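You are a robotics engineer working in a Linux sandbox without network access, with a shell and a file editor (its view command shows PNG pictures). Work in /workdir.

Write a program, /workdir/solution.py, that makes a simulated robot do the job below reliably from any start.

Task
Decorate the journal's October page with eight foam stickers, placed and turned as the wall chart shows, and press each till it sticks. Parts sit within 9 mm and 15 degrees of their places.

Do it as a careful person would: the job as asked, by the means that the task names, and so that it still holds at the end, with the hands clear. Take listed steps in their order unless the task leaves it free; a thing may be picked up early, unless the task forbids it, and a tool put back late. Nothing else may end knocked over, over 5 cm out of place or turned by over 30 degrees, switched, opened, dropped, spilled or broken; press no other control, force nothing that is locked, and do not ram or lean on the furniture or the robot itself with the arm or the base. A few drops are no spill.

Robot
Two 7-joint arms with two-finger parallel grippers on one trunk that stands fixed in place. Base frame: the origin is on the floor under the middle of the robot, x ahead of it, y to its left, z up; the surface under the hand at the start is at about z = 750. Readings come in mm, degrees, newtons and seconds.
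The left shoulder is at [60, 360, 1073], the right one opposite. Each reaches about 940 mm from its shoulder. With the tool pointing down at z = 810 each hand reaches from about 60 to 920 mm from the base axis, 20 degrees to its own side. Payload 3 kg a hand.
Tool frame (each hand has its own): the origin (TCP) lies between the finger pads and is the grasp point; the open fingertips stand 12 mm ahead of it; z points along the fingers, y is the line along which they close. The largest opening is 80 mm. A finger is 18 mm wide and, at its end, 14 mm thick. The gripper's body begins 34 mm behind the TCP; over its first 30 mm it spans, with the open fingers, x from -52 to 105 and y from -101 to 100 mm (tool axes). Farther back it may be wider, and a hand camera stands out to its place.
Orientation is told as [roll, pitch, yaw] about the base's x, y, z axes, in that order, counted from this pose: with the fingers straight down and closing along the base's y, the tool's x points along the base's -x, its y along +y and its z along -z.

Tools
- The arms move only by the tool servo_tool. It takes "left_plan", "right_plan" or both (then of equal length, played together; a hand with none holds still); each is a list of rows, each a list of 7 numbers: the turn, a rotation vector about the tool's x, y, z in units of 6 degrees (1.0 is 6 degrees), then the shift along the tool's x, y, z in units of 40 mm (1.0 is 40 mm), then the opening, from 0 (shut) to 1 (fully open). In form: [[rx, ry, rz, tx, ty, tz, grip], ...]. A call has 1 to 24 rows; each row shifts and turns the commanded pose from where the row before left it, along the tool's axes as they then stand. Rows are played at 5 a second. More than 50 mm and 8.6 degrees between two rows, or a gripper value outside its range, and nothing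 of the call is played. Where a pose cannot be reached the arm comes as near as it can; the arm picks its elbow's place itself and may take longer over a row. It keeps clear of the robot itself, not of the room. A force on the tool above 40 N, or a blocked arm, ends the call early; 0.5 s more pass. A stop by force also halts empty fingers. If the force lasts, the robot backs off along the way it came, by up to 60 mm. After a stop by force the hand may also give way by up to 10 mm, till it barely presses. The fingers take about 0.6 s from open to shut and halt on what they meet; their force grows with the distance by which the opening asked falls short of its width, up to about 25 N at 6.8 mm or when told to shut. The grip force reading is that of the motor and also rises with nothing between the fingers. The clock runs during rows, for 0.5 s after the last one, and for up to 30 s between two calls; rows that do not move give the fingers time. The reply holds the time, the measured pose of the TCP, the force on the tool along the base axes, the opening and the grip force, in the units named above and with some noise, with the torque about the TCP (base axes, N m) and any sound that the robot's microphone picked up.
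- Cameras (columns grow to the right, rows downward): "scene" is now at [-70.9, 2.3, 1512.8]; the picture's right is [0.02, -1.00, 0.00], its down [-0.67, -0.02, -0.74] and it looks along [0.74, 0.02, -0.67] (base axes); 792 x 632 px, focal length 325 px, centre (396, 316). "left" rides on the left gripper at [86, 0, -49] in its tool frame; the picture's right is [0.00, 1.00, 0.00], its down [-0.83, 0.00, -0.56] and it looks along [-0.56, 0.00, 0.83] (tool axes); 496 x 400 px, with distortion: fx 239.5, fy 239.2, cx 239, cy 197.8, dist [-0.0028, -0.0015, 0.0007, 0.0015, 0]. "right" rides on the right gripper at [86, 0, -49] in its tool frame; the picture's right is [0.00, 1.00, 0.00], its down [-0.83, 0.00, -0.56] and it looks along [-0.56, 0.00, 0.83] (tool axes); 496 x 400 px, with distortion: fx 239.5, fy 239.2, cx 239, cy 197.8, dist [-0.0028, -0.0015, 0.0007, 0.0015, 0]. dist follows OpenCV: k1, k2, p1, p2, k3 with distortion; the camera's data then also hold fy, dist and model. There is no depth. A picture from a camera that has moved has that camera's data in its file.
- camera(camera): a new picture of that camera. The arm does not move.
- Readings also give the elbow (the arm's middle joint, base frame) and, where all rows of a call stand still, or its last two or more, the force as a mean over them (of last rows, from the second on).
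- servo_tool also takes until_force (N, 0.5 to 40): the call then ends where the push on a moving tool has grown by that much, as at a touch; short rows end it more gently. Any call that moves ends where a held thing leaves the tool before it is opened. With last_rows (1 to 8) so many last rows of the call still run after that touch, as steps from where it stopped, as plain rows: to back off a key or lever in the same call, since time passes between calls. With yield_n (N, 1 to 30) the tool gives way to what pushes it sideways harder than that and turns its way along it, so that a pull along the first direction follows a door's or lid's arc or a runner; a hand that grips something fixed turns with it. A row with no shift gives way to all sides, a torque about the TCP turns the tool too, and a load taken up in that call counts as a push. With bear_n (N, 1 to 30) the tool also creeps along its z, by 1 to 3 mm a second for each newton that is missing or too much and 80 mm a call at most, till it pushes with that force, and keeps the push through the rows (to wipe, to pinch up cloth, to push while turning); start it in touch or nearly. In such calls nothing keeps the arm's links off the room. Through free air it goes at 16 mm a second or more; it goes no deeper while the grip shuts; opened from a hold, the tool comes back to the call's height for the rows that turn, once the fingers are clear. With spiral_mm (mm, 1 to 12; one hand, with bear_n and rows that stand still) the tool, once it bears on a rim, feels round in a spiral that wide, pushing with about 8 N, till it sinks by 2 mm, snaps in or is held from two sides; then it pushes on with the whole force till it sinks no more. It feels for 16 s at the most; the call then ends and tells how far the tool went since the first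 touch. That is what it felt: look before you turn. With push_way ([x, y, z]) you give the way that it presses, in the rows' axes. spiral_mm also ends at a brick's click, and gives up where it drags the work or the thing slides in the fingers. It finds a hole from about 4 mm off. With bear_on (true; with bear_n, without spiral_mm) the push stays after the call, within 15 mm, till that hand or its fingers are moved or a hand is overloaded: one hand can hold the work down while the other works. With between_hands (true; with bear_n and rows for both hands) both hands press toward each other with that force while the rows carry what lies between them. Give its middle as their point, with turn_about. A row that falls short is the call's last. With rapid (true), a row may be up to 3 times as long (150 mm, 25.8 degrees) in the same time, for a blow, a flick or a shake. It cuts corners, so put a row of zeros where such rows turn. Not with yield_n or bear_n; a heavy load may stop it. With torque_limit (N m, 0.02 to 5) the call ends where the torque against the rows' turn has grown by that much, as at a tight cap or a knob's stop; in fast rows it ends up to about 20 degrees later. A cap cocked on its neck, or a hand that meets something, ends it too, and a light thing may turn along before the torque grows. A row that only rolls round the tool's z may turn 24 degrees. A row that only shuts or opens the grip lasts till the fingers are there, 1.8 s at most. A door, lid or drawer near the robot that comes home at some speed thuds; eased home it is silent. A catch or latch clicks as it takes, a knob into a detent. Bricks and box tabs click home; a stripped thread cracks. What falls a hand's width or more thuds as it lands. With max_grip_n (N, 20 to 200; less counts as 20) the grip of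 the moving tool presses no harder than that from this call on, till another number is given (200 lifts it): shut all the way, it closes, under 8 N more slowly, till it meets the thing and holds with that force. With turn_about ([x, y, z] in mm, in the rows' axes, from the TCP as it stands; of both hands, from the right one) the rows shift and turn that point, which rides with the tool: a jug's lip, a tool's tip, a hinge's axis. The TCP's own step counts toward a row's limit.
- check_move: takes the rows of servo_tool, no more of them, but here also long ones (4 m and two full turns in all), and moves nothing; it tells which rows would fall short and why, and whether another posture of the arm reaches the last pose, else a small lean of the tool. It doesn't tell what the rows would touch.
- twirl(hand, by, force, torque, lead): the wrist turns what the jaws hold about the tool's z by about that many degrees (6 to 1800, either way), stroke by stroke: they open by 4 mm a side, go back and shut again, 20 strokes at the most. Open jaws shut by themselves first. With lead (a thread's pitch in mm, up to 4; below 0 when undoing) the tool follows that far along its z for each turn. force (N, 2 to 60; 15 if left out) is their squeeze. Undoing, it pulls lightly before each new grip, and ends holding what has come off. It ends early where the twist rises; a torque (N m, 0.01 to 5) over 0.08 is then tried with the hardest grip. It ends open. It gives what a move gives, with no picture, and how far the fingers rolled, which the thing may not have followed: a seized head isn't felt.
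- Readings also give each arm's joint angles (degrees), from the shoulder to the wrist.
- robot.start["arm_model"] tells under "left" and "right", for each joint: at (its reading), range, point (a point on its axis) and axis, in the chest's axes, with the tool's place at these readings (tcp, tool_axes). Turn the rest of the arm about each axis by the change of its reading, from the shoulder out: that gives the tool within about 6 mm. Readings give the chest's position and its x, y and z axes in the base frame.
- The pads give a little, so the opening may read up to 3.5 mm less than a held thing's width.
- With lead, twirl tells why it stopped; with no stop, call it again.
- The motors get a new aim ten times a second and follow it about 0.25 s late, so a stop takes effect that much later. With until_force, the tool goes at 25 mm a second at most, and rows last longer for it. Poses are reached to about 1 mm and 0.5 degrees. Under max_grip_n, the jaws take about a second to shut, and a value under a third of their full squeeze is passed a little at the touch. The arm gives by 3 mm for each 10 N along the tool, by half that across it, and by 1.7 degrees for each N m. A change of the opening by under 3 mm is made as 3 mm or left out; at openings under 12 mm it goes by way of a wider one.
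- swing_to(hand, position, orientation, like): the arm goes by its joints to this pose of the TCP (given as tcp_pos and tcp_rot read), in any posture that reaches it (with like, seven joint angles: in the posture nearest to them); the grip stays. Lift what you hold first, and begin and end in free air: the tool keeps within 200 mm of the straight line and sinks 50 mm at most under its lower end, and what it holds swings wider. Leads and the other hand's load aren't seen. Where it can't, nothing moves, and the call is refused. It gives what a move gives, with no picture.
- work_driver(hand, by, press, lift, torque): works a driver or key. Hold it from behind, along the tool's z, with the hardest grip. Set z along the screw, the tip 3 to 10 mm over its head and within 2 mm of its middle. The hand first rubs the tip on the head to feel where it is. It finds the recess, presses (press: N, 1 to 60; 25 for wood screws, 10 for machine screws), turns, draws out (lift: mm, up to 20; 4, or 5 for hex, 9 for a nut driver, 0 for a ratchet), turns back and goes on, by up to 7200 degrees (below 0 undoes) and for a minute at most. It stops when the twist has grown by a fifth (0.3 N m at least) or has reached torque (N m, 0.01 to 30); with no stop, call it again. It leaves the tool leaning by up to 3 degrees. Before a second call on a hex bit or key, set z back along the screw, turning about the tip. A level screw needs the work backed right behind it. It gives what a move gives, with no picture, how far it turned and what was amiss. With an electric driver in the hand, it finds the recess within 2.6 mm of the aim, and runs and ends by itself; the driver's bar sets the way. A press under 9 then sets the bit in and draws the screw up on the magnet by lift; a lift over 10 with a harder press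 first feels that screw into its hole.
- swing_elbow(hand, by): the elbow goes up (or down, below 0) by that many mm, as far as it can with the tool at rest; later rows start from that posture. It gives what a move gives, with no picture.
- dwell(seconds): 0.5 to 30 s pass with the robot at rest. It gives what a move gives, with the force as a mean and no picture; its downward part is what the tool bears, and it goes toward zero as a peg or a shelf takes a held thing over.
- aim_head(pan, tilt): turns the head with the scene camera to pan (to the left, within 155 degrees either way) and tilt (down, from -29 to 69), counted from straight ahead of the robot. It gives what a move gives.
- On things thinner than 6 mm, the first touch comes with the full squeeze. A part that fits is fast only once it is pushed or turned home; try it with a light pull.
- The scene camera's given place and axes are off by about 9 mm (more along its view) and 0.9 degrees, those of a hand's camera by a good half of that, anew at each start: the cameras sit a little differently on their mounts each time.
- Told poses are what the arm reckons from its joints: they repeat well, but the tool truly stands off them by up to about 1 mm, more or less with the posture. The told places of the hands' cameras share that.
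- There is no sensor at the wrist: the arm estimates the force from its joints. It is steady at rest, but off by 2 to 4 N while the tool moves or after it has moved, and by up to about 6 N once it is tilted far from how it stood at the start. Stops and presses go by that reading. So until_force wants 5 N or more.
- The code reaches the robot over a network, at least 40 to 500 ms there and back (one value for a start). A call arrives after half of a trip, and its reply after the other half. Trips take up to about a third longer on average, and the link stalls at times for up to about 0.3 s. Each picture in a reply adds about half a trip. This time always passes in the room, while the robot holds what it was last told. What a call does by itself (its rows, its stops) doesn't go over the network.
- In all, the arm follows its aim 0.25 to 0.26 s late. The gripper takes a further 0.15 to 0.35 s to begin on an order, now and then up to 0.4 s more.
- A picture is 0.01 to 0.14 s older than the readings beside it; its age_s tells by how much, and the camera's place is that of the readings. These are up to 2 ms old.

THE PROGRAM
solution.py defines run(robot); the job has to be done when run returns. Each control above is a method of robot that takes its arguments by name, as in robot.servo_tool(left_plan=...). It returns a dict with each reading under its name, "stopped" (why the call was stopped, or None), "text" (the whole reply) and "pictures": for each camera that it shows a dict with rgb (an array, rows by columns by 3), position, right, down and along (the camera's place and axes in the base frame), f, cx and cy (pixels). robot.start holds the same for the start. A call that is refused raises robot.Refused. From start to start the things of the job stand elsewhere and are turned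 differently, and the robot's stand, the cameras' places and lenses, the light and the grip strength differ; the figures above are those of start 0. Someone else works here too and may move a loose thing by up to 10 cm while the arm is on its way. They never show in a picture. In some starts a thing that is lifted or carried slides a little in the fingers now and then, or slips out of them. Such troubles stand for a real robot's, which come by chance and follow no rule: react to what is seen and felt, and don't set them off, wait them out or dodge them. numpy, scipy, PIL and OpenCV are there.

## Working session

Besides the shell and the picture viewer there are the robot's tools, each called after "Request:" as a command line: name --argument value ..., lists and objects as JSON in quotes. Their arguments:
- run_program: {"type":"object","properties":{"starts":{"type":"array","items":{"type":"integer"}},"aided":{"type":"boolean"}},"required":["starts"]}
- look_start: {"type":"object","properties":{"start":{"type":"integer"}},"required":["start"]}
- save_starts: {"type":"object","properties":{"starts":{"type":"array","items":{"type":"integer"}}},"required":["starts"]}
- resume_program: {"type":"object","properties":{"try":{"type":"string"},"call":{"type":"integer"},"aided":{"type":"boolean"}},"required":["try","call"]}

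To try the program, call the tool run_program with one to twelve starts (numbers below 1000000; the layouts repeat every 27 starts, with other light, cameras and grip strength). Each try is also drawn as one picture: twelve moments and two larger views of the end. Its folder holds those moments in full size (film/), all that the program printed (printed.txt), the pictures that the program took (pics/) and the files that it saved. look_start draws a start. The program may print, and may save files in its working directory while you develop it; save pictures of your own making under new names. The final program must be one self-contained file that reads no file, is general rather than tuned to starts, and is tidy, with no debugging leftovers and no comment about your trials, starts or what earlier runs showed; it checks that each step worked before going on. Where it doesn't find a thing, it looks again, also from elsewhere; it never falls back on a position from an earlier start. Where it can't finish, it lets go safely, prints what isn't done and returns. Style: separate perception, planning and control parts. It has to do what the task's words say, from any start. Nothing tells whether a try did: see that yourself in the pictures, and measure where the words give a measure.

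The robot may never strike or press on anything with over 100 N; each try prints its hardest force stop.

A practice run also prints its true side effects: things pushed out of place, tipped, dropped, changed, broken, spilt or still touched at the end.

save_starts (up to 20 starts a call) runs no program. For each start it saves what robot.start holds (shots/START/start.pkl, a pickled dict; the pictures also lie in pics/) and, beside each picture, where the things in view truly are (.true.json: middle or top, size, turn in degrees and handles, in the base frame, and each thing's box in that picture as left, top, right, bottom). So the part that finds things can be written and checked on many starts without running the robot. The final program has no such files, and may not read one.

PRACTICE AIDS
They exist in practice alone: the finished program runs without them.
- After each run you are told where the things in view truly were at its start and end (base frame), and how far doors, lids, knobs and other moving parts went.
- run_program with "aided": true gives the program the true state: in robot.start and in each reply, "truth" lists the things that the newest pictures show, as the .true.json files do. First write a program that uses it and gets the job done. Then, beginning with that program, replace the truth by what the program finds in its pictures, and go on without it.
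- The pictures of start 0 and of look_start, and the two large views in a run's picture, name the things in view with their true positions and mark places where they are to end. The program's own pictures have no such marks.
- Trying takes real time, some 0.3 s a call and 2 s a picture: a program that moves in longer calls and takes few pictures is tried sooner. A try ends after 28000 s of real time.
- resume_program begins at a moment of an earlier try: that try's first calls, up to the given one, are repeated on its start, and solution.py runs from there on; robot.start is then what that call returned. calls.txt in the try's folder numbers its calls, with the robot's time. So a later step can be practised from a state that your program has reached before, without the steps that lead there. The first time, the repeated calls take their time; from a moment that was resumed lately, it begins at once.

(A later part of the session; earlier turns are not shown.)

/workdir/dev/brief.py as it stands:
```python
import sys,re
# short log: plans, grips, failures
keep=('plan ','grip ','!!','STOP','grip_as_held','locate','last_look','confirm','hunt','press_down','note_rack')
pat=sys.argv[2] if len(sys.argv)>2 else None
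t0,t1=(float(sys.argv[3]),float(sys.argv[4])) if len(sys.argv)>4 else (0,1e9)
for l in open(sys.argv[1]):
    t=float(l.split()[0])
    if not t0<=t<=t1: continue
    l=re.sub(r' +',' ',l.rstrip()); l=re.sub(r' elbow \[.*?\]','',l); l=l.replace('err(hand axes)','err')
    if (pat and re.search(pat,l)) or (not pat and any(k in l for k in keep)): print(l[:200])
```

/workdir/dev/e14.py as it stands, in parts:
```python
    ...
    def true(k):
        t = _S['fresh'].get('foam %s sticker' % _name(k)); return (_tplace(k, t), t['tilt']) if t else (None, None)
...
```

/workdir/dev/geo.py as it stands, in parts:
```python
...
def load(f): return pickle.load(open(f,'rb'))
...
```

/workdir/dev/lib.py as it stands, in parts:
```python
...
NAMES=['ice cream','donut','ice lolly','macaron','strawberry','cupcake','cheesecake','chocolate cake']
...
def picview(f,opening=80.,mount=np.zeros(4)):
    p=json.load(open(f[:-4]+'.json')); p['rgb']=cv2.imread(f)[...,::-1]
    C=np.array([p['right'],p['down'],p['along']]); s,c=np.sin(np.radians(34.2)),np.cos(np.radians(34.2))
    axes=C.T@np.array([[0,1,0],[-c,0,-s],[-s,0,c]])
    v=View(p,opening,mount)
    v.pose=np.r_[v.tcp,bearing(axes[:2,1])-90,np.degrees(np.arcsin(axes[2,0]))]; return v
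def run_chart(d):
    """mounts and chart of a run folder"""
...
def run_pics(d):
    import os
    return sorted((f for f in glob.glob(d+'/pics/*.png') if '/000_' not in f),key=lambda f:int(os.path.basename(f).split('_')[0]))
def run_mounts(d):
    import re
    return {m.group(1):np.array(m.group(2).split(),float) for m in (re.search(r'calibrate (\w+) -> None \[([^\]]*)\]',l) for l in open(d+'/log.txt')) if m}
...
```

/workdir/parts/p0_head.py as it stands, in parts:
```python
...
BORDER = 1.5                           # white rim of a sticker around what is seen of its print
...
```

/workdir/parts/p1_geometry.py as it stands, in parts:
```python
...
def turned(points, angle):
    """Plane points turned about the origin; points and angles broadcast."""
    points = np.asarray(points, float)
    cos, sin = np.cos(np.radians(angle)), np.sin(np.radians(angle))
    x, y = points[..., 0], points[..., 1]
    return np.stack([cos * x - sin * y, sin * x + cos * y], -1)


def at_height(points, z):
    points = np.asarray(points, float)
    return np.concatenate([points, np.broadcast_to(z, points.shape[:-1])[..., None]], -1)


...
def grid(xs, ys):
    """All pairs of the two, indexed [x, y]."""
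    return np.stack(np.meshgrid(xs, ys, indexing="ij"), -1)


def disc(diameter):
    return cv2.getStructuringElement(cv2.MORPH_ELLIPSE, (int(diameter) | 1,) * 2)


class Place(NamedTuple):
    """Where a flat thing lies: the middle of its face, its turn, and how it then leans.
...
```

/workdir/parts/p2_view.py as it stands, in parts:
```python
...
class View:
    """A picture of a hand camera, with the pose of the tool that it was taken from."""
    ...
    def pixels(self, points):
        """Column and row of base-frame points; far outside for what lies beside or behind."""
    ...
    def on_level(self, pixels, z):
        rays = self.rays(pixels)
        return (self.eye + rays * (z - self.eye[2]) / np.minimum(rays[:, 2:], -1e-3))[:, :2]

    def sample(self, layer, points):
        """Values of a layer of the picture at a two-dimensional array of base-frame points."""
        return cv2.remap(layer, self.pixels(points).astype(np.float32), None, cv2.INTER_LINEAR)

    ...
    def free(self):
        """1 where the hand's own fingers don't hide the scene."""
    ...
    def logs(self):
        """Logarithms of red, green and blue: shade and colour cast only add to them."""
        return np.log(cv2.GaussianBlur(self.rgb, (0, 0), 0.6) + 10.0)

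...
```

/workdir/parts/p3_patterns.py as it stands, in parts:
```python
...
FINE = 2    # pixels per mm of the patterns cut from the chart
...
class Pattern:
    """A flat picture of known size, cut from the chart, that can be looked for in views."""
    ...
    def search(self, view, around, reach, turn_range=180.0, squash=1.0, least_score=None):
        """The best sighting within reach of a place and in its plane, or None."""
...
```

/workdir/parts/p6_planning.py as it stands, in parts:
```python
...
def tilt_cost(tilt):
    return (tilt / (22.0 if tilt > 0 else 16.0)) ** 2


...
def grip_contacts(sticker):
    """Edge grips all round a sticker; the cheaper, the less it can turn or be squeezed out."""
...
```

View /workdir/view/a.png

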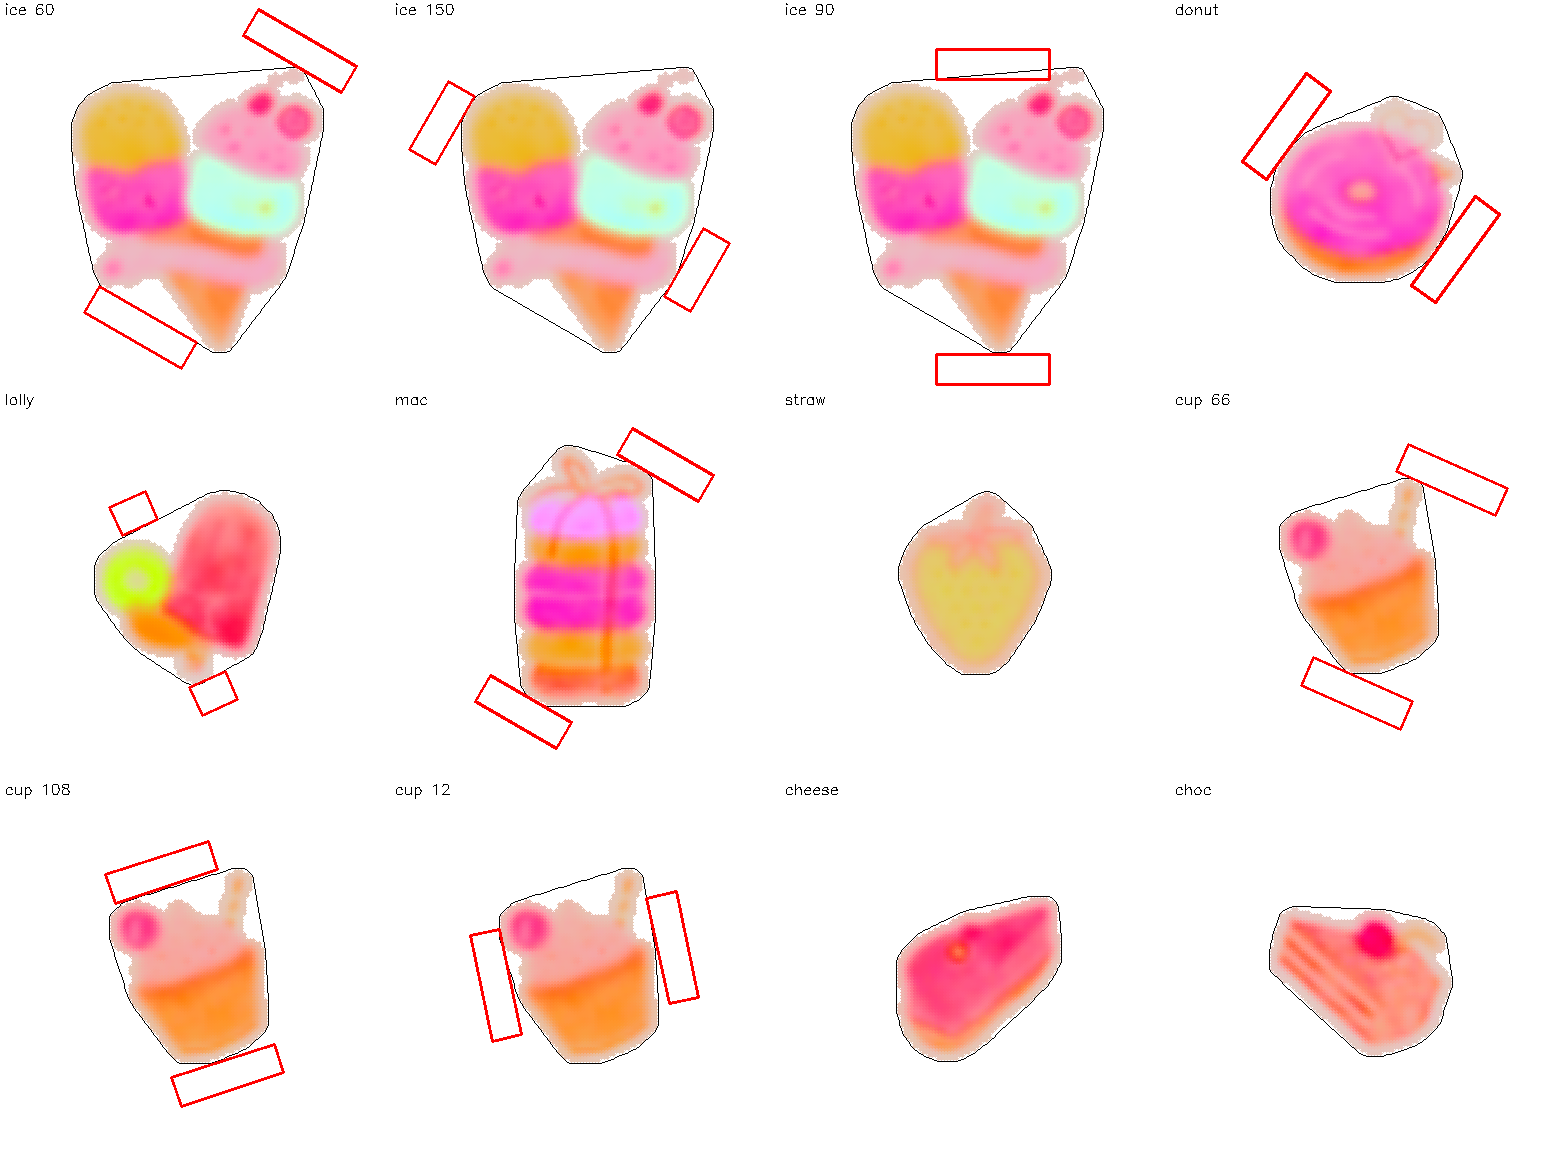

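```bash
cd /workdir && grep -E 'strawb|macaro|donut|cheese|chocol' /tmp/g.txt | awk '{k=$3" "$7" "$8" "$9" "($13>775?"rail":"low")" "($NF=="ok"?"ok":"FAIL"); n[k]++} END{for(k in n) print k,n[k]}' | sort | column -c 200; python3 dev/brief.py runs/024_start1010/log.txt '.' 594 604; python3 - <<'EOF'
import json
for s in (0,):
    for t in json.load(open('/workdir/shots/%d/pics/000_scene.true.json'%s)) if False else []: print(t)
import glob; print(glob.glob('/workdir/shots/0/*'),glob.glob('/workdir/shots/0/*/*'))
EOF
```

```text
 594.2 c265 STOP stopped in row 7 (right hand): the held thing left the tool; the comma right pose [ 693.7 -168.2 784.6 77.1 0.2] F [-1.2 -0.6 -0.1] open 22.4 asked 24.6 sq 19.3
 602.8 c269 grip 30.55 6.00 -> False right pose [ 693.7 -168.2 784.5 77.1 0.2] F [-1.2 -0.6 -0.1] open 21.8 asked 24.6 sq 18.1
 602.8 c269 !! pick Failure the fingers didn't get hold of it
 602.8 c269 !! transfer Failure the fingers didn't get hold of it
 602.8 c269 let_go
['/workdir/shots/0/start.pkl', '/workdir/shots/0/pics'] ['/workdir/shots/0/pics/000_scene.png', '/workdir/shots/0/pics/000_left.json', '/workdir/shots/0/pics/000_left.png', '/workdir/shots/0/pics/000_scene.json', '/workdir/shots/0/pics/000_scene.true.json', '/workdir/shots/0/pics/000_right.true.json', '/workdir/shots/0/pics/000_right.png', '/workdir/shots/0/pics/000_left.true.json', '/workdir/shots/0/pics/000_right.json']bash: column: command not found
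```

View /workdir/runs/024_start1012/film/04_235s.png

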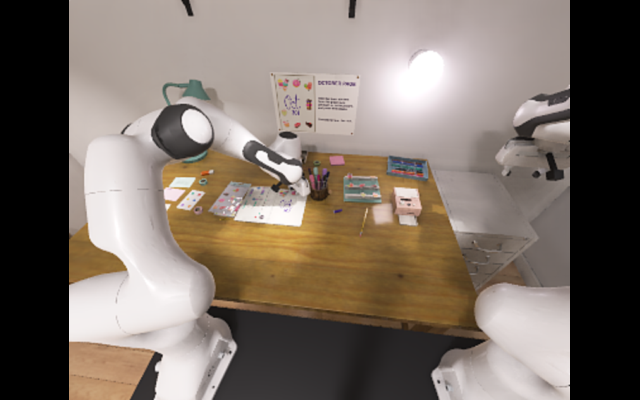

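```bash
cd /workdir && grep -E 'strawb|macaro|donut|cheese|chocol' /tmp/g.txt | awk '{k=$3" "$7" "$8" "$9" "($13>775?"rail":"low")" "($NF=="ok"?"ok":"FAIL"); n[k]++} END{for(k in n) print k,n[k]}' | sort | paste - - - ; python3 - <<'EOF'
import json
for t in json.load(open('/workdir/shots/0/pics/000_scene.true.json')):
    if isinstance(t,dict): print(t['name'],t.get('centre') or t.get('top'),t.get('size'),t.get('yaw'))
    else: print(t)
EOF
```

```text
cheese yaw132 t0 d0.0 rail ok 9	cheese yaw132 t8 d0.0 rail ok 1	cheese yaw312 t-8 d0.0 rail ok 4
cheese yaw312 t0 d0.0 low ok 1	cheese yaw312 t0 d0.0 rail ok 1	chocol yaw258 t-8 d0.0 rail ok 1
chocol yaw270 t-20 d0.0 rail ok 1	chocol yaw306 t20 d0.0 low ok 1	chocol yaw48 t0 d0.0 low ok 1
chocol yaw66 t0 d5.0 rail ok 1	chocol yaw72 t0 d5.0 rail ok 10	chocol yaw72 t8 d5.0 rail ok 2
donut yaw114 t0 d0.0 rail FAIL 1	donut yaw144 t0 d0.0 rail ok 1	donut yaw276 t0 d5.0 rail ok 1
donut yaw288 t0 d0.0 low ok 3	donut yaw288 t20 d2.5 rail ok 1	donut yaw294 t-8 d0.0 low ok 2
donut yaw294 t0 d0.0 low ok 7	donut yaw300 t0 d0.0 rail ok 1	donut yaw306 t-8 d0.0 rail ok 1
donut yaw306 t0 d0.0 rail ok 1	donut yaw324 t8 d0.0 rail FAIL 1	donut yaw72 t0 d5.0 rail ok 5
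donut yaw90 t0 d5.0 rail ok 3	macaro yaw0 t-14 d0.0 rail FAIL 1	macaro yaw0 t-14 d0.0 rail ok 2
macaro yaw0 t-20 d0.0 rail ok 1	macaro yaw0 t-8 d0.0 low ok 4	macaro yaw0 t-8 d0.0 rail ok 2
macaro yaw180 t20 d0.0 rail ok 2	macaro yaw186 t25 d0.0 rail ok 4	macaro yaw246 t-8 d0.0 low FAIL 1
macaro yaw270 t-8 d0.0 low ok 1	macaro yaw276 t-8 d0.0 low ok 1	macaro yaw60 t-20 d2.5 rail FAIL 1
macaro yaw66 t14 d0.0 low FAIL 1	macaro yaw66 t8 d0.0 low FAIL 1	macaro yaw72 t-20 d5.0 rail ok 1
macaro yaw72 t-8 d5.0 rail ok 1	strawb yaw264 t-8 d5.0 rail ok 2	strawb yaw264 t8 d5.0 rail ok 2
strawb yaw270 t-14 d5.0 rail ok 1	strawb yaw270 t0 d5.0 rail ok 4	strawb yaw84 t-8 d5.0 rail ok 1
strawb yaw90 t-8 d5.0 rail ok 1	strawb yaw90 t0 d5.0 rail ok 2	strawb yaw90 t8 d5.0 rail ok 2
time_s
things
```

```bash
cd /workdir && python3 - <<'EOF'
import json
for t in json.load(open('/workdir/shots/0/pics/000_scene.true.json'))['things']:
    print(t['name'],t.get('centre') or t.get('top'),t.get('size'),t.get('yaw'))
EOF
cat dev/t_plan.py dev/t_plan2.py | head -90; cat dev/fin.py dev/knock.py
```

```text
foam ice cream sticker [848.0, -97.0, 780.0] [43.0, 47.0, 4.0] -99.0
foam donut sticker [730.0, -22.0, 780.0] [32.0, 31.0, 4.0] -99.0
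foam ice lolly sticker [789.0, -31.0, 780.0] [30.0, 33.0, 4.0] -99.0
foam macaron sticker [856.0, -41.0, 780.0] [24.0, 43.0, 4.0] -99.0
foam cupcake sticker [713.0, -133.0, 780.0] [26.0, 30.0, 4.0] -99.0
foam cheesecake sticker [781.0, -86.0, 780.0] [28.0, 28.0, 4.0] -99.0
foam chocolate cake sticker [772.0, -142.0, 780.0] [31.0, 24.0, 4.0] -99.0
foam strawberry sticker [721.0, -78.0, 780.0] [24.0, 30.0, 4.0] -99.0
thermal printer design dial [629.0, -252.0, 807.0] None None
print key [627.0, -280.0, 802.0] None None
thermal printer power switch [625.0, -299.0, 805.0] None None
thermal printer lid [699.0, -280.0, 805.0] None None
thermal printer [642.0, -280.0, 778.0] [104.0, 172.0, 57.0] -90.0
magenta gel pen cap [658.0, 103.0, 885.0] [14.0, 12.0, 32.0] 67.0
pink highlighter cap [675.0, 135.0, 866.0] [19.0, 17.0, 32.0] 77.0
grey fineliner cap [704.0, 147.0, 879.0] [13.0, 11.0, 32.0] 170.0
exec(open('/workdir/dev/lib.py').read())
import time, json
v=newview('runs/011_start2/chart.pkl'); st,lett=read_chart(v,find_chart_frame(v))
t0=time.time(); G={k:grip_contacts(k) for k in st}; print('grips %.1fs'%(time.time()-t0))
P0=np.load('view/pts0.npy'); P0=P0[(P0[:,2]>773)&(P0[:,0]<760)&((P0[:,1]>20)|(P0[:,1]<-200))]
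DT=[-10,0,20,0,0,-20,0,20]
def layout(s):
    T={}
    for f in glob.glob(f'shots/{s}/pics/*.true.json'):
        for t in json.load(open(f))['things']: T[t['name']]=t
    for n,ref in (('pink highlighter cap',(675,135)),('grey fineliner cap',(704,147)),('thermal printer',(642,-280)),('magenta gel pen cap',(658,103)),('black fineliner cap',(669,79))):
        if n in T: d=np.array(T[n]['centre'][:2])-ref; break
    S=[T.get('foam %s sticker'%n) for n in NAMES]
    return d,S
REL=np.array([(68,0),(-60,56),(0,56),(68,56),(-60,0),(-60,-56),(0,0),(0,-56.)])
for s in map(int,sys.argv[1:]) if len(sys.argv)>1 else range(27):
    d,S=layout(s); j=[i for i,t in enumerate(S) if t]
    if not j: print(s,'no truth'); continue
    j=j[0]; yaw=S[j]['yaw']+90; c=np.array(S[j]['centre'][:2])-turned(REL[j],yaw)
    rack=at_height(c+turned(grid(np.arange(-75,85,1.5),np.arange(-80,80,1.5)).reshape(-1,2),yaw),787.)
    D=Desk(Obstacles(np.r_[P0+np.r_[d,0],rack]),Place(605+d[0],230+d[1],757.,0))
    D.places={k:Place(*(c+turned(r-(turned(k.outline,dt).min(0)+turned(k.outline,dt).max(0))/2,yaw)),782.,yaw+dt) for k,r,dt in zip(st,REL,DT)}; D.rack=Rack(D.places)
    out=[]; t0=time.time()
    for k,n in zip(st,NAMES):
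        txt=n[:5]+':'
        for leg in range(3):
            goal=D.page.carrying(k.goal)
            try: ch,end=plan_transfer(G[k],{h:0 for h in HANDS},D.places[k],goal,D.resting_places(k,lett),D.around(k),np.inf)
            except Failure: txt+='FAIL'; break
            ps=np.array([contact_poses(ch.hand,ch.contact,p) for p in (D.places[k],end)])
            gap=clearances(ch.hand,ps,D.obstacles).min()
            try: r=plan_route(ch.hand,ps[0],raised(ps[1],15),D.obstacles,True); rt='' if r[1][2]<820 else '^%d'%r[1][2]
            except Failure: rt='!'
            txt+='%s%.0f/%.0f/%.0f c%.1f g%.0f%s '%(ch.hand[0].upper(),ch.contact.yaw,ch.contact.tilt,ch.contact.depth,ch.cost,gap,rt)
            D.places[k]=end
            if end==goal: break
        out.append(txt)
    print(s,d,np.round(c),yaw,'%.0fs'%(time.time()-t0),'|'.join(out))
exec(open('/workdir/dev/lib.py').read())
import time, json
v=newview('runs/011_start2/chart.pkl'); st,lett=read_chart(v,find_chart_frame(v))
t0=time.time(); G={k:grip_contacts(k) for k in st}; print('grips %.1fs'%(time.time()-t0))
P0=np.load('view/pts0.npy'); P0=P0[(P0[:,2]>773)&(P0[:,0]<760)&((P0[:,1]>20)|(P0[:,1]<-200))]
DT=[-10,0,20,0,0,-20,0,20]
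def layout(s):
    T={}
    for f in glob.glob(f'shots/{s}/pics/*.true.json'):
        for t in json.load(open(f))['things']: T[t['name']]=t
    for n,ref in (('pink highlighter cap',(675,135)),('grey fineliner cap',(704,147)),('thermal printer',(642,-280)),('magenta gel pen cap',(658,103)),('black fineliner cap',(669,79))):
        if n in T: d=np.array(T[n]['centre'][:2])-ref; break
    S=[T.get('foam %s sticker'%n) for n in NAMES]
    return d,S
REL=np.array([(68,0),(-60,56),(0,56),(68,56),(-60,0),(-60,-56),(0,0),(0,-56.)])
for s in map(int,sys.argv[1:]) if len(sys.argv)>1 else range(27):
    d,S=layout(s); j=[i for i,t in enumerate(S) if t]
    if not j: print(s,'no truth'); continue
    j=j[0]; yaw=S[j]['yaw']+90; c=np.array(S[j]['centre'][:2])-turned(REL[j],yaw)
    rack=at_height(c+turned(grid(np.arange(-75,85,1.5),np.arange(-80,80,1.5)).reshape(-1,2),yaw),787.)
    D=Desk(Obstacles(np.r_[P0+np.r_[d,0],rack]),Place(605+d[0],230+d[1],757.,0))
    D.places={k:Place(*(c+turned(r-(turned(k.outline,dt).min(0)+turned(k.outline,dt).max(0))/2,yaw)),782.,yaw+dt) for k,r,dt in zip(st,REL,DT)}; D.rack=Rack(D.places)
    for k,n in zip(st,NAMES):
        txt=n[:5]+':'; keep=dict(D.places)
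        for slope in (D.rack.slopes()[1],D.rack.slopes()[3]):
          for turn in range(0,360,45):
            p=slope._replace(turn=turn); low=p.on_face(turned(k.outline,turn))[:,2].min(); z=p.z+RACK_FLOOR_Z+4*p.tipping[2,2]-low
            dd=max((778-z+5.2)/0.839,2+turned(k.outline,turn-D.rack.place.turn)[:,0].min()*-0.766*(z+(z-758)<778))
            p=p._replace(z=z); xy=p.xy+(dd-12)*heading(D.rack.place.turn); p=p._replace(x=xy[0],y=xy[1])
            D.places={k:p}; p=D.gripping_place(k)
            try:
                ch,end=plan_transfer(G[k],{h:0 for h in HANDS},p,D.page.carrying(k.goal),D.resting_places(k,lett)[:10],D.around(k),np.inf)
                txt+=' %s%.0f/%.0f:%.0f(%.0f)'%(ch.hand[0].upper(),ch.contact.tilt,ch.contact.depth,ch.cost,ch.contact.cost)
            except Failure: txt+=' FAIL'
          txt+=' |'
        D.places=keep; print(txt)

_run = run
def run(robot):
    _run(robot); job = _S['job']; out = open('fin.txt', 'w')
    print('t %.0f' % _S['t'], 'moves', [job.moves[k] for k in job.stickers], file=out, flush=True)
    try:
        slips, text = _knock(job, -1)
        print(text, ' '.join('%s %.1f' % (_name(k)[:5], np.linalg.norm(s[0])) for k, s in slips.items()), file=out, flush=True)
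        job.see_page(); job.withdraw()
    except Exception as e:
        print('knock failed', repr(e), file=out, flush=True)

def _survey(job, pose):
    """page and stickers relative to it, from a fixed pose of the left hand"""
    arm = job.travel('left', pose); v = arm.look()
    if not job.note_page(v): return None
    out = {}
    for k in job.stickers:
        if job.desk.on_page(job.desk.places[k]):
            s = k.pattern.search(v, job.desk.places[k], 14, 30)
            if s: job.desk.places[k] = s.place; out[k] = s.place.relative_to(job.desk.page)
    return out

def _knock(job, sign, pace=45.0):
    """knock the journal along x; returns each sticker's slip"""
    desk = job.desk; arm = job.arms['left']
    job.see_page(); arm.set_opening(80)
    def watch(): return aimed_poses(np.r_[desk.page.xy, PAGE_Z], 215.0, [0.0], [20.0])[0]
    before = _survey(job, watch()); p0 = desk.page
    start = desk.page.outward([-sign * (105 + 9 + 62), 55.0])
    at = np.r_[start, TABLE_Z + 12 + 2.0, 0.0, 0.0]
    job.travel('left', raised(at, 50)); arm.set_opening(0.0); arm.follow([raised(at, 10)]); arm.follow([at], 4.0)
    stop = arm.shift(np.r_[sign * 80.0 * heading(desk.page.turn), 0], pace, rest=0)
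    arm.shift(np.r_[-sign * 8.0, 0, 0], 8); arm.shift(-DOWN * 50, 25); arm.set_opening(80)
    desk.page_moved_to(Place(p0.x + sign * 20, *p0[1:])); job.see_page()
    after = _survey(job, watch())
    slips = {k: (after[k].xy - before[k].xy, wrapped(after[k].turn - before[k].turn)) for k in before if k in after}
    return slips, 'page moved %s %.1f %s' % (desk.page.xy - p0.xy, desk.page.turn - p0.turn, stop or '')
```

```bash
cd /workdir && cat > dev/t_gq.py <<'EOF'
exec(open('/workdir/dev/lib.py').read())
M,chart=run_chart('/workdir/runs/024_start1011'); S,L=chart
print('       ',' '.join('%4d'%y for y in range(0,180,6)))
for s,n in zip(S,NAMES):
    G=grip_contacts(s)
    w=[np.ptp(turned(s.outline,-y)[:,1]) for y in range(0,180,6)]
    print(n[:5],'w',' '.join('%4.1f'%x for x in w))
    for t,d in ((0,0),(-20,0),(0,5)):
        g=G[(G.tilt==t)&(G.depth==d)][:30]
        print('%4d/%d '%(t,d),' '.join('%4.1f'%min(x,99) for x in g.cost-tilt_cost(t)+0.25*d))
EOF
python3 dev/t_gq.py
```

```text
           0    6   12   18   24   30   36   42   48   54   60   66   72   78   84   90   96  102  108  114  120  126  132  138  144  150  156  162  168  174
ice c w 42.0 42.5 43.2 44.8 46.0 47.3 48.5 49.1 49.3 49.0 48.3 49.1 49.5 49.3 48.6 47.5 46.7 47.9 48.6 48.9 48.8 48.4 47.5 46.2 44.8 44.2 43.2 41.9 41.3 41.8
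   0/0   1.9  3.0  3.6  5.7  7.0  5.1  4.9  3.0  2.0  1.5  0.5  2.1  3.9  3.6  3.6  1.1  0.2  1.5  4.2  2.4  3.0  4.3  3.2  3.4  3.7  4.7  4.5  2.0  0.8  1.8
 -20/0   1.9  4.4  5.1  4.3  4.9  7.3  6.1  4.6  2.2  1.8  1.0  2.5  6.2  3.6  4.1  1.6  0.6  2.1  4.5  2.9  4.3  4.4  3.3  3.3  4.3  4.1  3.5  2.4  1.5  1.7
   0/5   1.9  3.0  3.6  5.7  7.0  5.1  4.9  3.0  2.0  1.5  0.5  2.1  3.9  3.6  3.6  1.1  0.2  1.5  4.2  2.4  3.0  4.3  3.2  3.4  3.7  4.7  4.5  2.0  0.8  1.8
donut w 32.0 32.5 32.7 32.9 33.1 33.7 34.0 34.2 34.2 34.0 33.7 33.1 32.7 32.4 31.9 31.0 30.7 30.0 29.3 28.7 29.0 29.3 29.5 29.7 29.8 30.0 30.1 30.2 30.8 31.6
   0/0   2.6  2.1  1.6  1.1  1.1  2.0  1.7  1.0  1.2  1.8  2.3  1.7  2.0  3.0  3.2  2.7  3.5  2.8  1.1  0.2  0.8  1.5  1.2  1.0  1.0  0.9  1.2  0.9  1.9  3.2
 -20/0   3.2  2.7  1.9  1.4  1.4  2.4  2.0  1.2  1.3  2.0  2.6  2.5  2.7  4.0  3.2  3.0  3.9  2.1  1.2  0.5  1.3  2.0  1.5  1.2  1.1  1.1  1.4  1.2  1.9  3.3
   0/5   2.6  2.1  1.6  1.1  1.1  2.0  1.7  1.0  1.2  1.8  2.3  1.7  2.0  3.0  3.2  2.7  3.5  2.8  1.1  0.2  0.8  1.5  1.2  1.0  1.0  0.9  1.2  0.9  1.9  3.2
ice l w 31.0 31.8 32.3 32.5 32.6 32.4 32.1 32.1 32.1 32.0 32.3 32.7 33.0 33.0 32.9 32.5 31.8 30.9 29.8 28.4 27.8 28.7 29.3 29.8 30.2 30.3 30.2 30.0 29.9 30.6
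   0/0   2.9  3.0  2.8  1.9  1.5  1.3  0.4  0.4  0.3  0.3  1.0  2.0  1.8  1.4  2.4  3.8  5.0  6.0  4.8  1.5  0.2  1.9  3.3  2.8  2.4  1.6  1.6  0.9  0.3  1.4
 -20/0   2.8  4.1  3.5  2.1  1.6  1.4  0.8  0.6  0.6  0.6  1.0  2.4  1.9  1.5  2.8  5.7  6.7  4.3  3.3  1.6  0.6  2.0  3.9  3.6  2.7  1.6  1.6  1.2  0.6  1.4
   0/5   2.9  3.0  2.8  1.9  1.5  1.3  0.4  0.4  0.3  0.3  1.0  2.0  1.8  1.4  2.4  3.8  5.0  6.0  4.8  1.5  0.2  1.9  3.3  2.8  2.4  1.6  1.6  0.9  0.3  1.4
macar w 23.5 25.4 28.5 31.4 34.0 36.3 38.2 39.8 41.1 42.1 42.6 42.9 43.0 43.5 43.7 43.5 44.2 44.6 44.4 43.8 42.9 41.7 40.0 38.1 36.4 34.7 32.7 30.4 27.9 25.1
   0/0  -0.2  4.1 13.7 20.2 22.9 24.7 20.1 10.8  7.2  4.9  3.3  2.0  0.9  1.4  1.6  0.2  1.3  2.0  3.1  4.6  6.1  9.6 10.8 11.7 15.3 22.3 19.9 17.2 13.6  3.9
 -20/0   0.5  2.2  5.4  9.1 13.8 19.8 23.9 26.1 30.1 13.1  5.0  2.4  1.0  1.4  1.9  0.6  1.7  2.1  4.3 10.5  9.8 11.4 21.0 25.1 20.1 18.1 13.5  8.8  5.3  2.1
   0/5  -0.2  4.1 13.7 20.2 22.9 24.7 20.1 10.8  7.2  4.9  3.3  2.0  0.9  1.4  1.6  0.2  1.3  2.0  3.1  4.6  6.1  9.6 10.8 11.7 15.3 22.3 19.9 17.2 13.6  3.9
straw w 25.5 25.5 25.2 24.7 24.5 24.9 25.6 26.1 26.7 27.8 28.9 29.7 30.4 30.7 30.7 30.5 30.4 30.0 29.3 28.3 27.2 26.8 26.3 25.7 25.0 24.8 24.7 25.0 25.4 25.6
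   0/0   1.2  1.7  1.5  0.5  0.3  1.3  3.0  3.9  3.7  4.7  5.1  4.1  2.8  1.9  1.2  1.4  2.5  3.8  4.9  4.0  2.8  3.2  3.4  2.6  1.2  0.4  0.3  0.8  1.8  1.4
 -20/0   1.1  1.8  1.9  0.9  0.6  1.7  2.9  3.5  3.6  5.1  6.3  6.2  4.0  2.4  1.2  1.6  3.4  4.6  4.0  3.4  2.8  3.6  3.9  2.6  1.2  0.6  0.5  1.2  1.9  1.4
   0/5   1.2  1.7  1.5  0.5  0.3  1.3  3.0  3.9  3.7  4.7  5.1  4.1  2.8  1.9  1.2  1.4  2.5  3.8  4.9  4.0  2.8  3.2  3.4  2.6  1.2  0.4  0.3  0.8  1.8  1.4
cupca w 26.5 25.6 25.5 26.0 27.2 28.1 28.9 30.3 31.6 32.7 33.5 34.0 34.1 33.9 33.4 32.5 31.8 30.9 30.0 30.6 31.3 31.8 32.0 32.2 32.3 32.1 31.6 30.7 29.6 28.2
   0/0   4.6  1.4  0.8  2.0  4.8  6.2  5.9  6.4  6.7  5.8  4.4  2.9  1.6  2.7  3.3  3.6  3.1  1.4  0.1  1.4  2.8  2.5  1.6  1.1  1.8  3.3  4.8  6.2  7.7  8.2
 -20/0   3.6  2.2  1.0  1.8  4.5  7.3  7.7  6.1  5.3  5.4  7.4  3.1  1.8  3.1  4.8  4.0  2.6  1.3  0.5  1.5  3.1  2.8  1.8  1.1  2.2  4.0  8.6  8.2  6.6  5.2
   0/5   4.6  1.4  0.8  2.0  4.8  6.2  5.9  6.4  6.7  5.8  4.4  2.9  1.6  2.7  3.3  3.6  3.1  1.4  0.1  1.4  2.8  2.5  1.6  1.1  1.8  3.3  4.8  6.2  7.7  8.2
chees w 27.5 28.6 30.0 31.2 32.3 33.1 33.6 34.0 34.1 33.9 33.5 32.8 31.9 30.7 29.2 27.5 26.0 24.3 23.4 22.5 21.9 21.5 21.2 22.0 23.1 24.1 25.2 26.1 26.8 27.3
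   0/0   4.0  5.4  6.7  6.0  5.1  4.0  2.8  1.9  1.5  2.5  3.7  5.3  6.9  8.9 11.6  9.2  7.9  6.9  5.9  3.9  2.5  0.8  0.4  2.2  5.5  6.8  6.4  5.9  5.1  4.4
 -20/0   3.5  4.2  6.1  7.4  8.6  7.5  4.2  2.2  1.5  2.9  6.3 11.2 13.5 11.0  8.9  7.2  6.5  6.2  4.9  3.1  2.5  1.3  0.8  1.8  3.1  4.7  7.3  8.1  7.1  4.7
   0/5   4.0  5.4  6.7  6.0  5.1  4.0  2.8  1.9  1.5  2.5  3.7  5.3  6.9  8.9 11.6  9.2  7.9  6.9  5.9  3.9  2.5  0.8  0.4  2.2  5.5  6.8  6.4  5.9  5.1  4.4
choco w 30.5 30.1 29.8 29.6 29.0 28.2 27.1 25.7 24.5 24.8 24.9 24.9 24.8 24.5 24.6 25.0 26.4 27.5 28.5 29.6 30.5 31.3 31.8 32.2 32.4 32.2 31.8 31.1 31.1 30.9
   0/0   2.3  2.1  3.0  4.1  5.2  6.5  4.7  2.1  0.7  1.2  1.4  1.5  1.2  0.5  0.7  1.3  3.2  5.5  6.7  6.0  5.1  3.9  2.8  2.0  1.4  2.0  1.7  0.9  1.5  2.1
 -20/0   2.7  2.4  3.1  5.9  6.3  4.4  3.2  1.7  0.7  1.4  1.6  1.7  1.5  0.8  0.9  1.1  2.4  3.7  5.8  8.5  7.6  6.3  3.9  2.4  1.5  2.2  2.3  1.3  1.6  2.4
   0/5   2.3  2.1  3.0  4.1  5.2  6.5  4.7  2.1  0.7  1.2  1.4  1.5  1.2  0.5  0.7  1.3  3.2  5.5  6.7  6.0  5.1  3.9  2.8  2.0  1.4  2.0  1.7  0.9  1.5  2.1
```

```bash
cd /workdir && cat > dev/t_back.py <<'EOF'
exec(open('/workdir/dev/lib.py').read())
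CASES={1012:(2,(506,97),754.,152,420),1015:(2,(448,101),754.,167,460),1009:(1,(532,285),761.,108,440)}
def cams(d):
    calls=[int(l.split()[0]) for l in open(d+'/calls.txt') if l.split()[-1]=='camera']
    return list(zip(calls,run_pics(d)))
def views_of(s):
    k,xy,z,c0,c1=CASES[s]; d=f'/workdir/runs/024_start{s}'; M=run_mounts(d); out=[]
    for c,f in cams(d):
        if c0<=c<=c1:
            h='left' if 'left' in f else 'right'; v=picview(f,80,M[h]); p=np.r_[xy,z]; px=v.pixels(p)
            if 20<px[0]<476 and 20<px[1]<380 and np.linalg.norm(v.eye-p)<330 and v.free[int(px[1]),int(px[0])]>0: out.append((c,v))
    return out
if __name__=='__main__':
    rows=[]
    for s in CASES:
        k,xy,z,_,_=CASES[s]; V=views_of(s); print(s,[(c,int(np.linalg.norm(v.eye-np.r_[xy,z]))) for c,v in V])
        sp=np.arange(40,-40,-1/3); P=at_height(np.array(xy)+grid(sp,sp),z)
        ims=[np.uint8(np.clip(v.sample(v.rgb,P)[...,::-1],0,255)) for c,v in V[::max(1,len(V)//6)][:6]]
        ims+= [ims[0]*0]*(6-len(ims)); rows.append(np.hstack(ims))
    cv2.imwrite('/workdir/view/a.png',np.vstack(rows))
EOF
python3 dev/t_back.py
```

```text
1012 [(154, 268), (156, 267), (162, 315), (164, 288), (220, 283), (223, 229), (230, 275), (232, 213), (241, 315), (265, 314), (281, 107), (290, 307), (303, 298), (305, 289), (307, 217), (309, 204), (324, 308), (326, 292), (328, 237), (330, 250), (333, 164), (343, 283), (345, 284), (347, 223), (349, 243), (353, 150), (358, 311), (360, 284), (384, 249), (395, 305), (397, 296), (399, 235), (401, 215), (416, 82)]
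1015 [(167, 243), (169, 284), (171, 302), (180, 282), (185, 321), (253, 315), (277, 317), (365, 223), (367, 236), (369, 258), (371, 309), (377, 263), (380, 316), (413, 225), (415, 210), (417, 208), (429, 232), (431, 311)]
1009 [(108, 239), (110, 249), (112, 264), (114, 250), (171, 227), (173, 106), (186, 254), (191, 139), (197, 181), (210, 246), (348, 192), (350, 129), (361, 250), (379, 187), (381, 197), (391, 249), (406, 179), (408, 105), (421, 247), (424, 110), (436, 253), (438, 246), (440, 176)]
```

View /workdir/view/a.png

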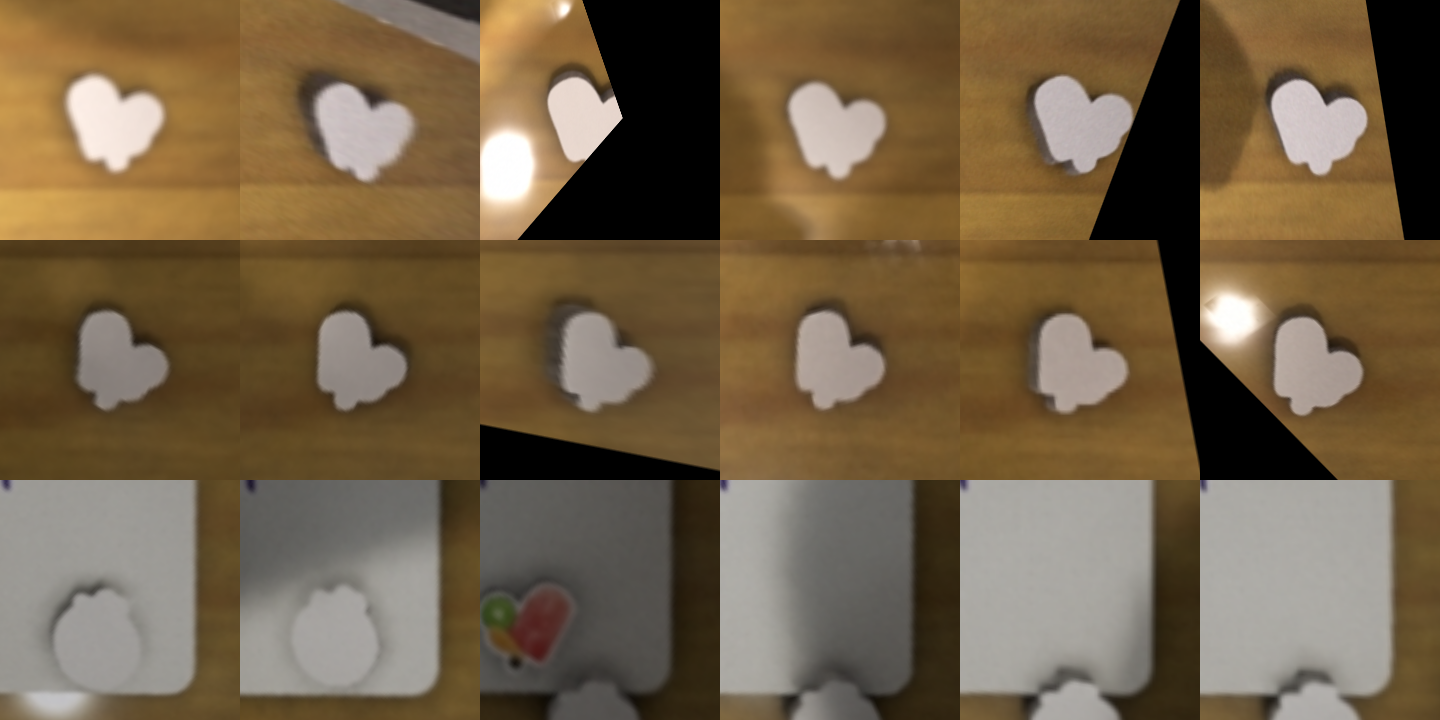

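```bash
cd /workdir && cat > dev/t_back2.py <<'EOF'
exec(open('/workdir/dev/t_back.py').read().split("if __name__")[0])
import time
SIG,SAT=float(sys.argv[1]),float(sys.argv[2]); RING=float(sys.argv[3])
def relief(self):
    pale=self.logs.min(2); d=cv2.GaussianBlur(pale,(0,0),0.7)-cv2.GaussianBlur(pale,(0,0),SIG)
    return d/np.hypot(d,SAT)
View.relief=cached_property(relief); View.relief.__set_name__(View,'relief')
def back_of(s):
    P=s.pattern; mask=P.mask>0
    shape=cv2.erode(np.uint8(mask),disc(2*FINE))
    sil=cv2.dilate(shape,disc(2*BORDER*FINE))[:, ::-1]
    sil=np.float32(cv2.GaussianBlur(np.float32(sil),(0,0),0.7*FINE)>0.5)
    d=cv2.GaussianBlur(sil,(0,0),0.8*FINE)-cv2.GaussianBlur(sil,(0,0),2.0*FINE)
    sheet=d/np.hypot(d,0.1)
    m=cv2.dilate(np.uint8(sil),disc(2*RING*FINE))>0
    return Pattern('relief',np.float32(sheet),m,np.array([P.middle[0],mask.shape[1]-1-P.middle[1]]),0.01)
for s in CASES:
    k,xy,z,_,_=CASES[s]; M,(S,L)=run_chart(f'/workdir/runs/024_start{s}'); B=[back_of(x) for x in S]
    V=views_of(s); V=V[:4] if s==1009 else V[::4]
    for c,v in V:
        t0=time.time()
        r=B[k].search(v,Place(xy[0]+20,xy[1]-10,z+6,0.),120); dt=time.time()-t0
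        o=[B[j].search(v,Place(*xy,z,0.),10) for j in range(8) if j!=k]
        print(s,c,int(np.linalg.norm(v.eye-np.r_[xy,z])),np.round(r.place[:4]),'%.2f'%r.score,'others',np.array([x.score if x else 0 for x in o]),'%.1fs'%dt)
    # false positives: views where nothing lies face down
    d=f'/workdir/runs/024_start{s}'; out=[]
    for c,f in [x for x in cams(d) if 38<x[0]<100][::5]:
        h='left' if 'left' in f else 'right'; v=picview(f,80,run_mounts(d)[h]); p=v.on_level([v.lens[:2,2]],765.)[0]
        r=[B[j].search(v,Place(*p,765.,0.),120) for j in (1,3,4,6)]; out.append([x.score if x else 0 for x in r])
    print('false',np.max(out,0))
EOF
python3 dev/t_back2.py 3 0.03 3
```

```text
1012 154 268 [505. 101. 760.   7.] 0.89 others [0.29 0.6  0.39 0.55 0.59 0.65 0.64] 0.2s
1012 220 283 [505. 100. 760.   6.] 0.92 others [0.32 0.58 0.39 0.54 0.59 0.66 0.66] 0.2s
1012 241 315 [505. 102. 760.   7.] 0.82 others [0.   0.56 0.48 0.53 0.52 0.62 0.58] 0.2s
1012 303 298 [506. 101. 760.   7.] 0.87 others [0.31 0.61 0.35 0.53 0.59 0.67 0.63] 0.2s
1012 324 308 [505. 101. 760.   7.] 0.86 others [0.31 0.58 0.39 0.54 0.6  0.66 0.65] 0.2s
1012 333 164 [503. 102. 760.   6.] 0.84 others [0.35 0.53 0.4  0.45 0.52 0.61 0.56] 0.2s
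1012 349 243 [504. 101. 760.   6.] 0.92 others [0.33 0.59 0.37 0.51 0.58 0.67 0.64] 0.2s
1012 384 249 [509. 102. 760.   8.] 0.90 others [0.33 0.65 0.35 0.53 0.56 0.65 0.6 ] 0.2s
1012 401 215 [505. 102. 760.   7.] 0.93 others [0.34 0.6  0.4  0.55 0.57 0.67 0.65] 0.2s
false [0.5  0.56 0.55 0.56]
1015 167 243 [449. 105. 760. -16.] 0.87 others [0.27 0.56 0.36 0.54 0.58 0.64 0.64] 0.2s
1015 185 321 [452. 104. 760. -15.] 0.89 others [0.31 0.58 0.41 0.55 0.56 0.63 0.63] 0.2s
1015 367 236 [448. 104. 760. -16.] 0.87 others [0.3  0.58 0.39 0.55 0.57 0.63 0.62] 0.2s
1015 380 316 [447. 108. 760. -16.] 0.87 others [0.28 0.55 0.37 0.52 0.57 0.62 0.64] 0.2s
1015 429 232 [448.  99. 760. -16.] 0.91 others [0.33 0.56 0.38 0.55 0.57 0.66 0.64] 0.2s
false [0.5  0.6  0.53 0.57]
1009 108 239 [519. 294. 767. -52.] 0.69 others [0.37 0.47 0.33 0.64 0.46 0.55 0.61] 0.2s
1009 110 249 [463. 290. 767. 138.] 0.64 others [0.38 0.46 0.31 0.6  0.43 0.46 0.54] 0.2s
1009 112 264 [518. 293. 767. -53.] 0.64 others [0.31 0.56 0.3  0.57 0.46 0.5  0.56] 0.2s
1009 114 250 [518. 292. 767. -54.] 0.59 others [0.32 0.44 0.32 0.59 0.44 0.5  0.55] 0.2s
false [0.52 0.58 0.51 0.59]
```

```bash
cd /workdir && for p in "1.6 0.01 2" "2 0.015 2.5" "2 0.008 2"; do echo "== $p"; python3 dev/t_back2.py $p | grep -E '^1009|false|1012 (154|241|401)' | cut -c1-100; done
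```

```text
== 1.6 0.01 2
1012 154 268 [505. 101. 760.   7.] 0.92 others [0.3  0.56 0.37 0.52 0.57 0.64 0.62] 0.2s
1012 241 315 [505. 102. 760.   7.] 0.85 others [0.   0.52 0.39 0.49 0.49 0.55 0.56] 0.2s
1012 401 215 [505. 102. 760.   7.] 0.95 others [0.31 0.55 0.41 0.52 0.54 0.66 0.6 ] 0.2s
false [0.46 0.53 0.52 0.55]
false [0.51 0.55 0.56 0.56]
1009 108 239 [520. 294. 767. -52.] 0.74 others [0.33 0.43 0.33 0.61 0.42 0.48 0.57] 0.2s
1009 110 249 [519. 294. 767. -53.] 0.68 others [0.32 0.45 0.32 0.6  0.41 0.47 0.54] 0.2s
1009 112 264 [518. 293. 767. -53.] 0.75 others [0.3  0.49 0.32 0.56 0.44 0.52 0.54] 0.2s
1009 114 250 [519. 292. 767. -54.] 0.68 others [0.3  0.46 0.27 0.58 0.44 0.55 0.56] 0.2s
false [0.5  0.53 0.49 0.6 ]
== 2 0.015 2.5
1012 154 268 [505. 101. 760.   7.] 0.91 others [0.32 0.59 0.39 0.54 0.59 0.65 0.64] 0.2s
1012 241 315 [505. 102. 760.   7.] 0.85 others [0.   0.55 0.49 0.53 0.49 0.61 0.56] 0.2s
1012 401 215 [505. 102. 760.   7.] 0.95 others [0.33 0.58 0.44 0.55 0.57 0.67 0.63] 0.2s
false [0.48 0.55 0.55 0.57]
false [0.52 0.57 0.55 0.56]
1009 108 239 [520. 294. 767. -52.] 0.73 others [0.34 0.46 0.33 0.63 0.44 0.52 0.59] 0.2s
1009 110 249 [518. 294. 767. -53.] 0.68 others [0.34 0.47 0.31 0.62 0.43 0.48 0.56] 0.2s
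1009 112 264 [518. 293. 767. -53.] 0.72 others [0.31 0.51 0.31 0.57 0.47 0.52 0.57] 0.2s
1009 114 250 [519. 292. 767. -54.] 0.65 others [0.31 0.45 0.28 0.6  0.47 0.55 0.57] 0.2s
false [0.51 0.57 0.51 0.6 ]
== 2 0.008 2
1012 154 268 [505. 101. 760.   7.] 0.89 others [0.25 0.54 0.36 0.5  0.56 0.61 0.61] 0.2s
1012 241 315 [505. 102. 760.   7.] 0.81 others [0.26 0.48 0.39 0.49 0.45 0.57 0.55] 0.2s
1012 401 215 [505. 102. 760.   7.] 0.93 others [0.31 0.53 0.4  0.52 0.54 0.65 0.61] 0.2s
false [0.46 0.54 0.52 0.55]
false [0.49 0.53 0.51 0.52]
1009 108 239 [520. 294. 767. -52.] 0.73 others [0.3  0.43 0.34 0.6  0.42 0.48 0.58] 0.2s
1009 110 249 [518. 294. 767. -53.] 0.67 others [0.3  0.44 0.29 0.58 0.4  0.46 0.53] 0.2s
1009 112 264 [518. 293. 767. -53.] 0.69 others [0.29 0.47 0.29 0.54 0.44 0.5  0.53] 0.2s
1009 114 250 [519. 292. 767. -54.] 0.66 others [0.28 0.46 0.27 0.57 0.45 0.54 0.55] 0.2s
false [0.49 0.52 0.47 0.59]
```

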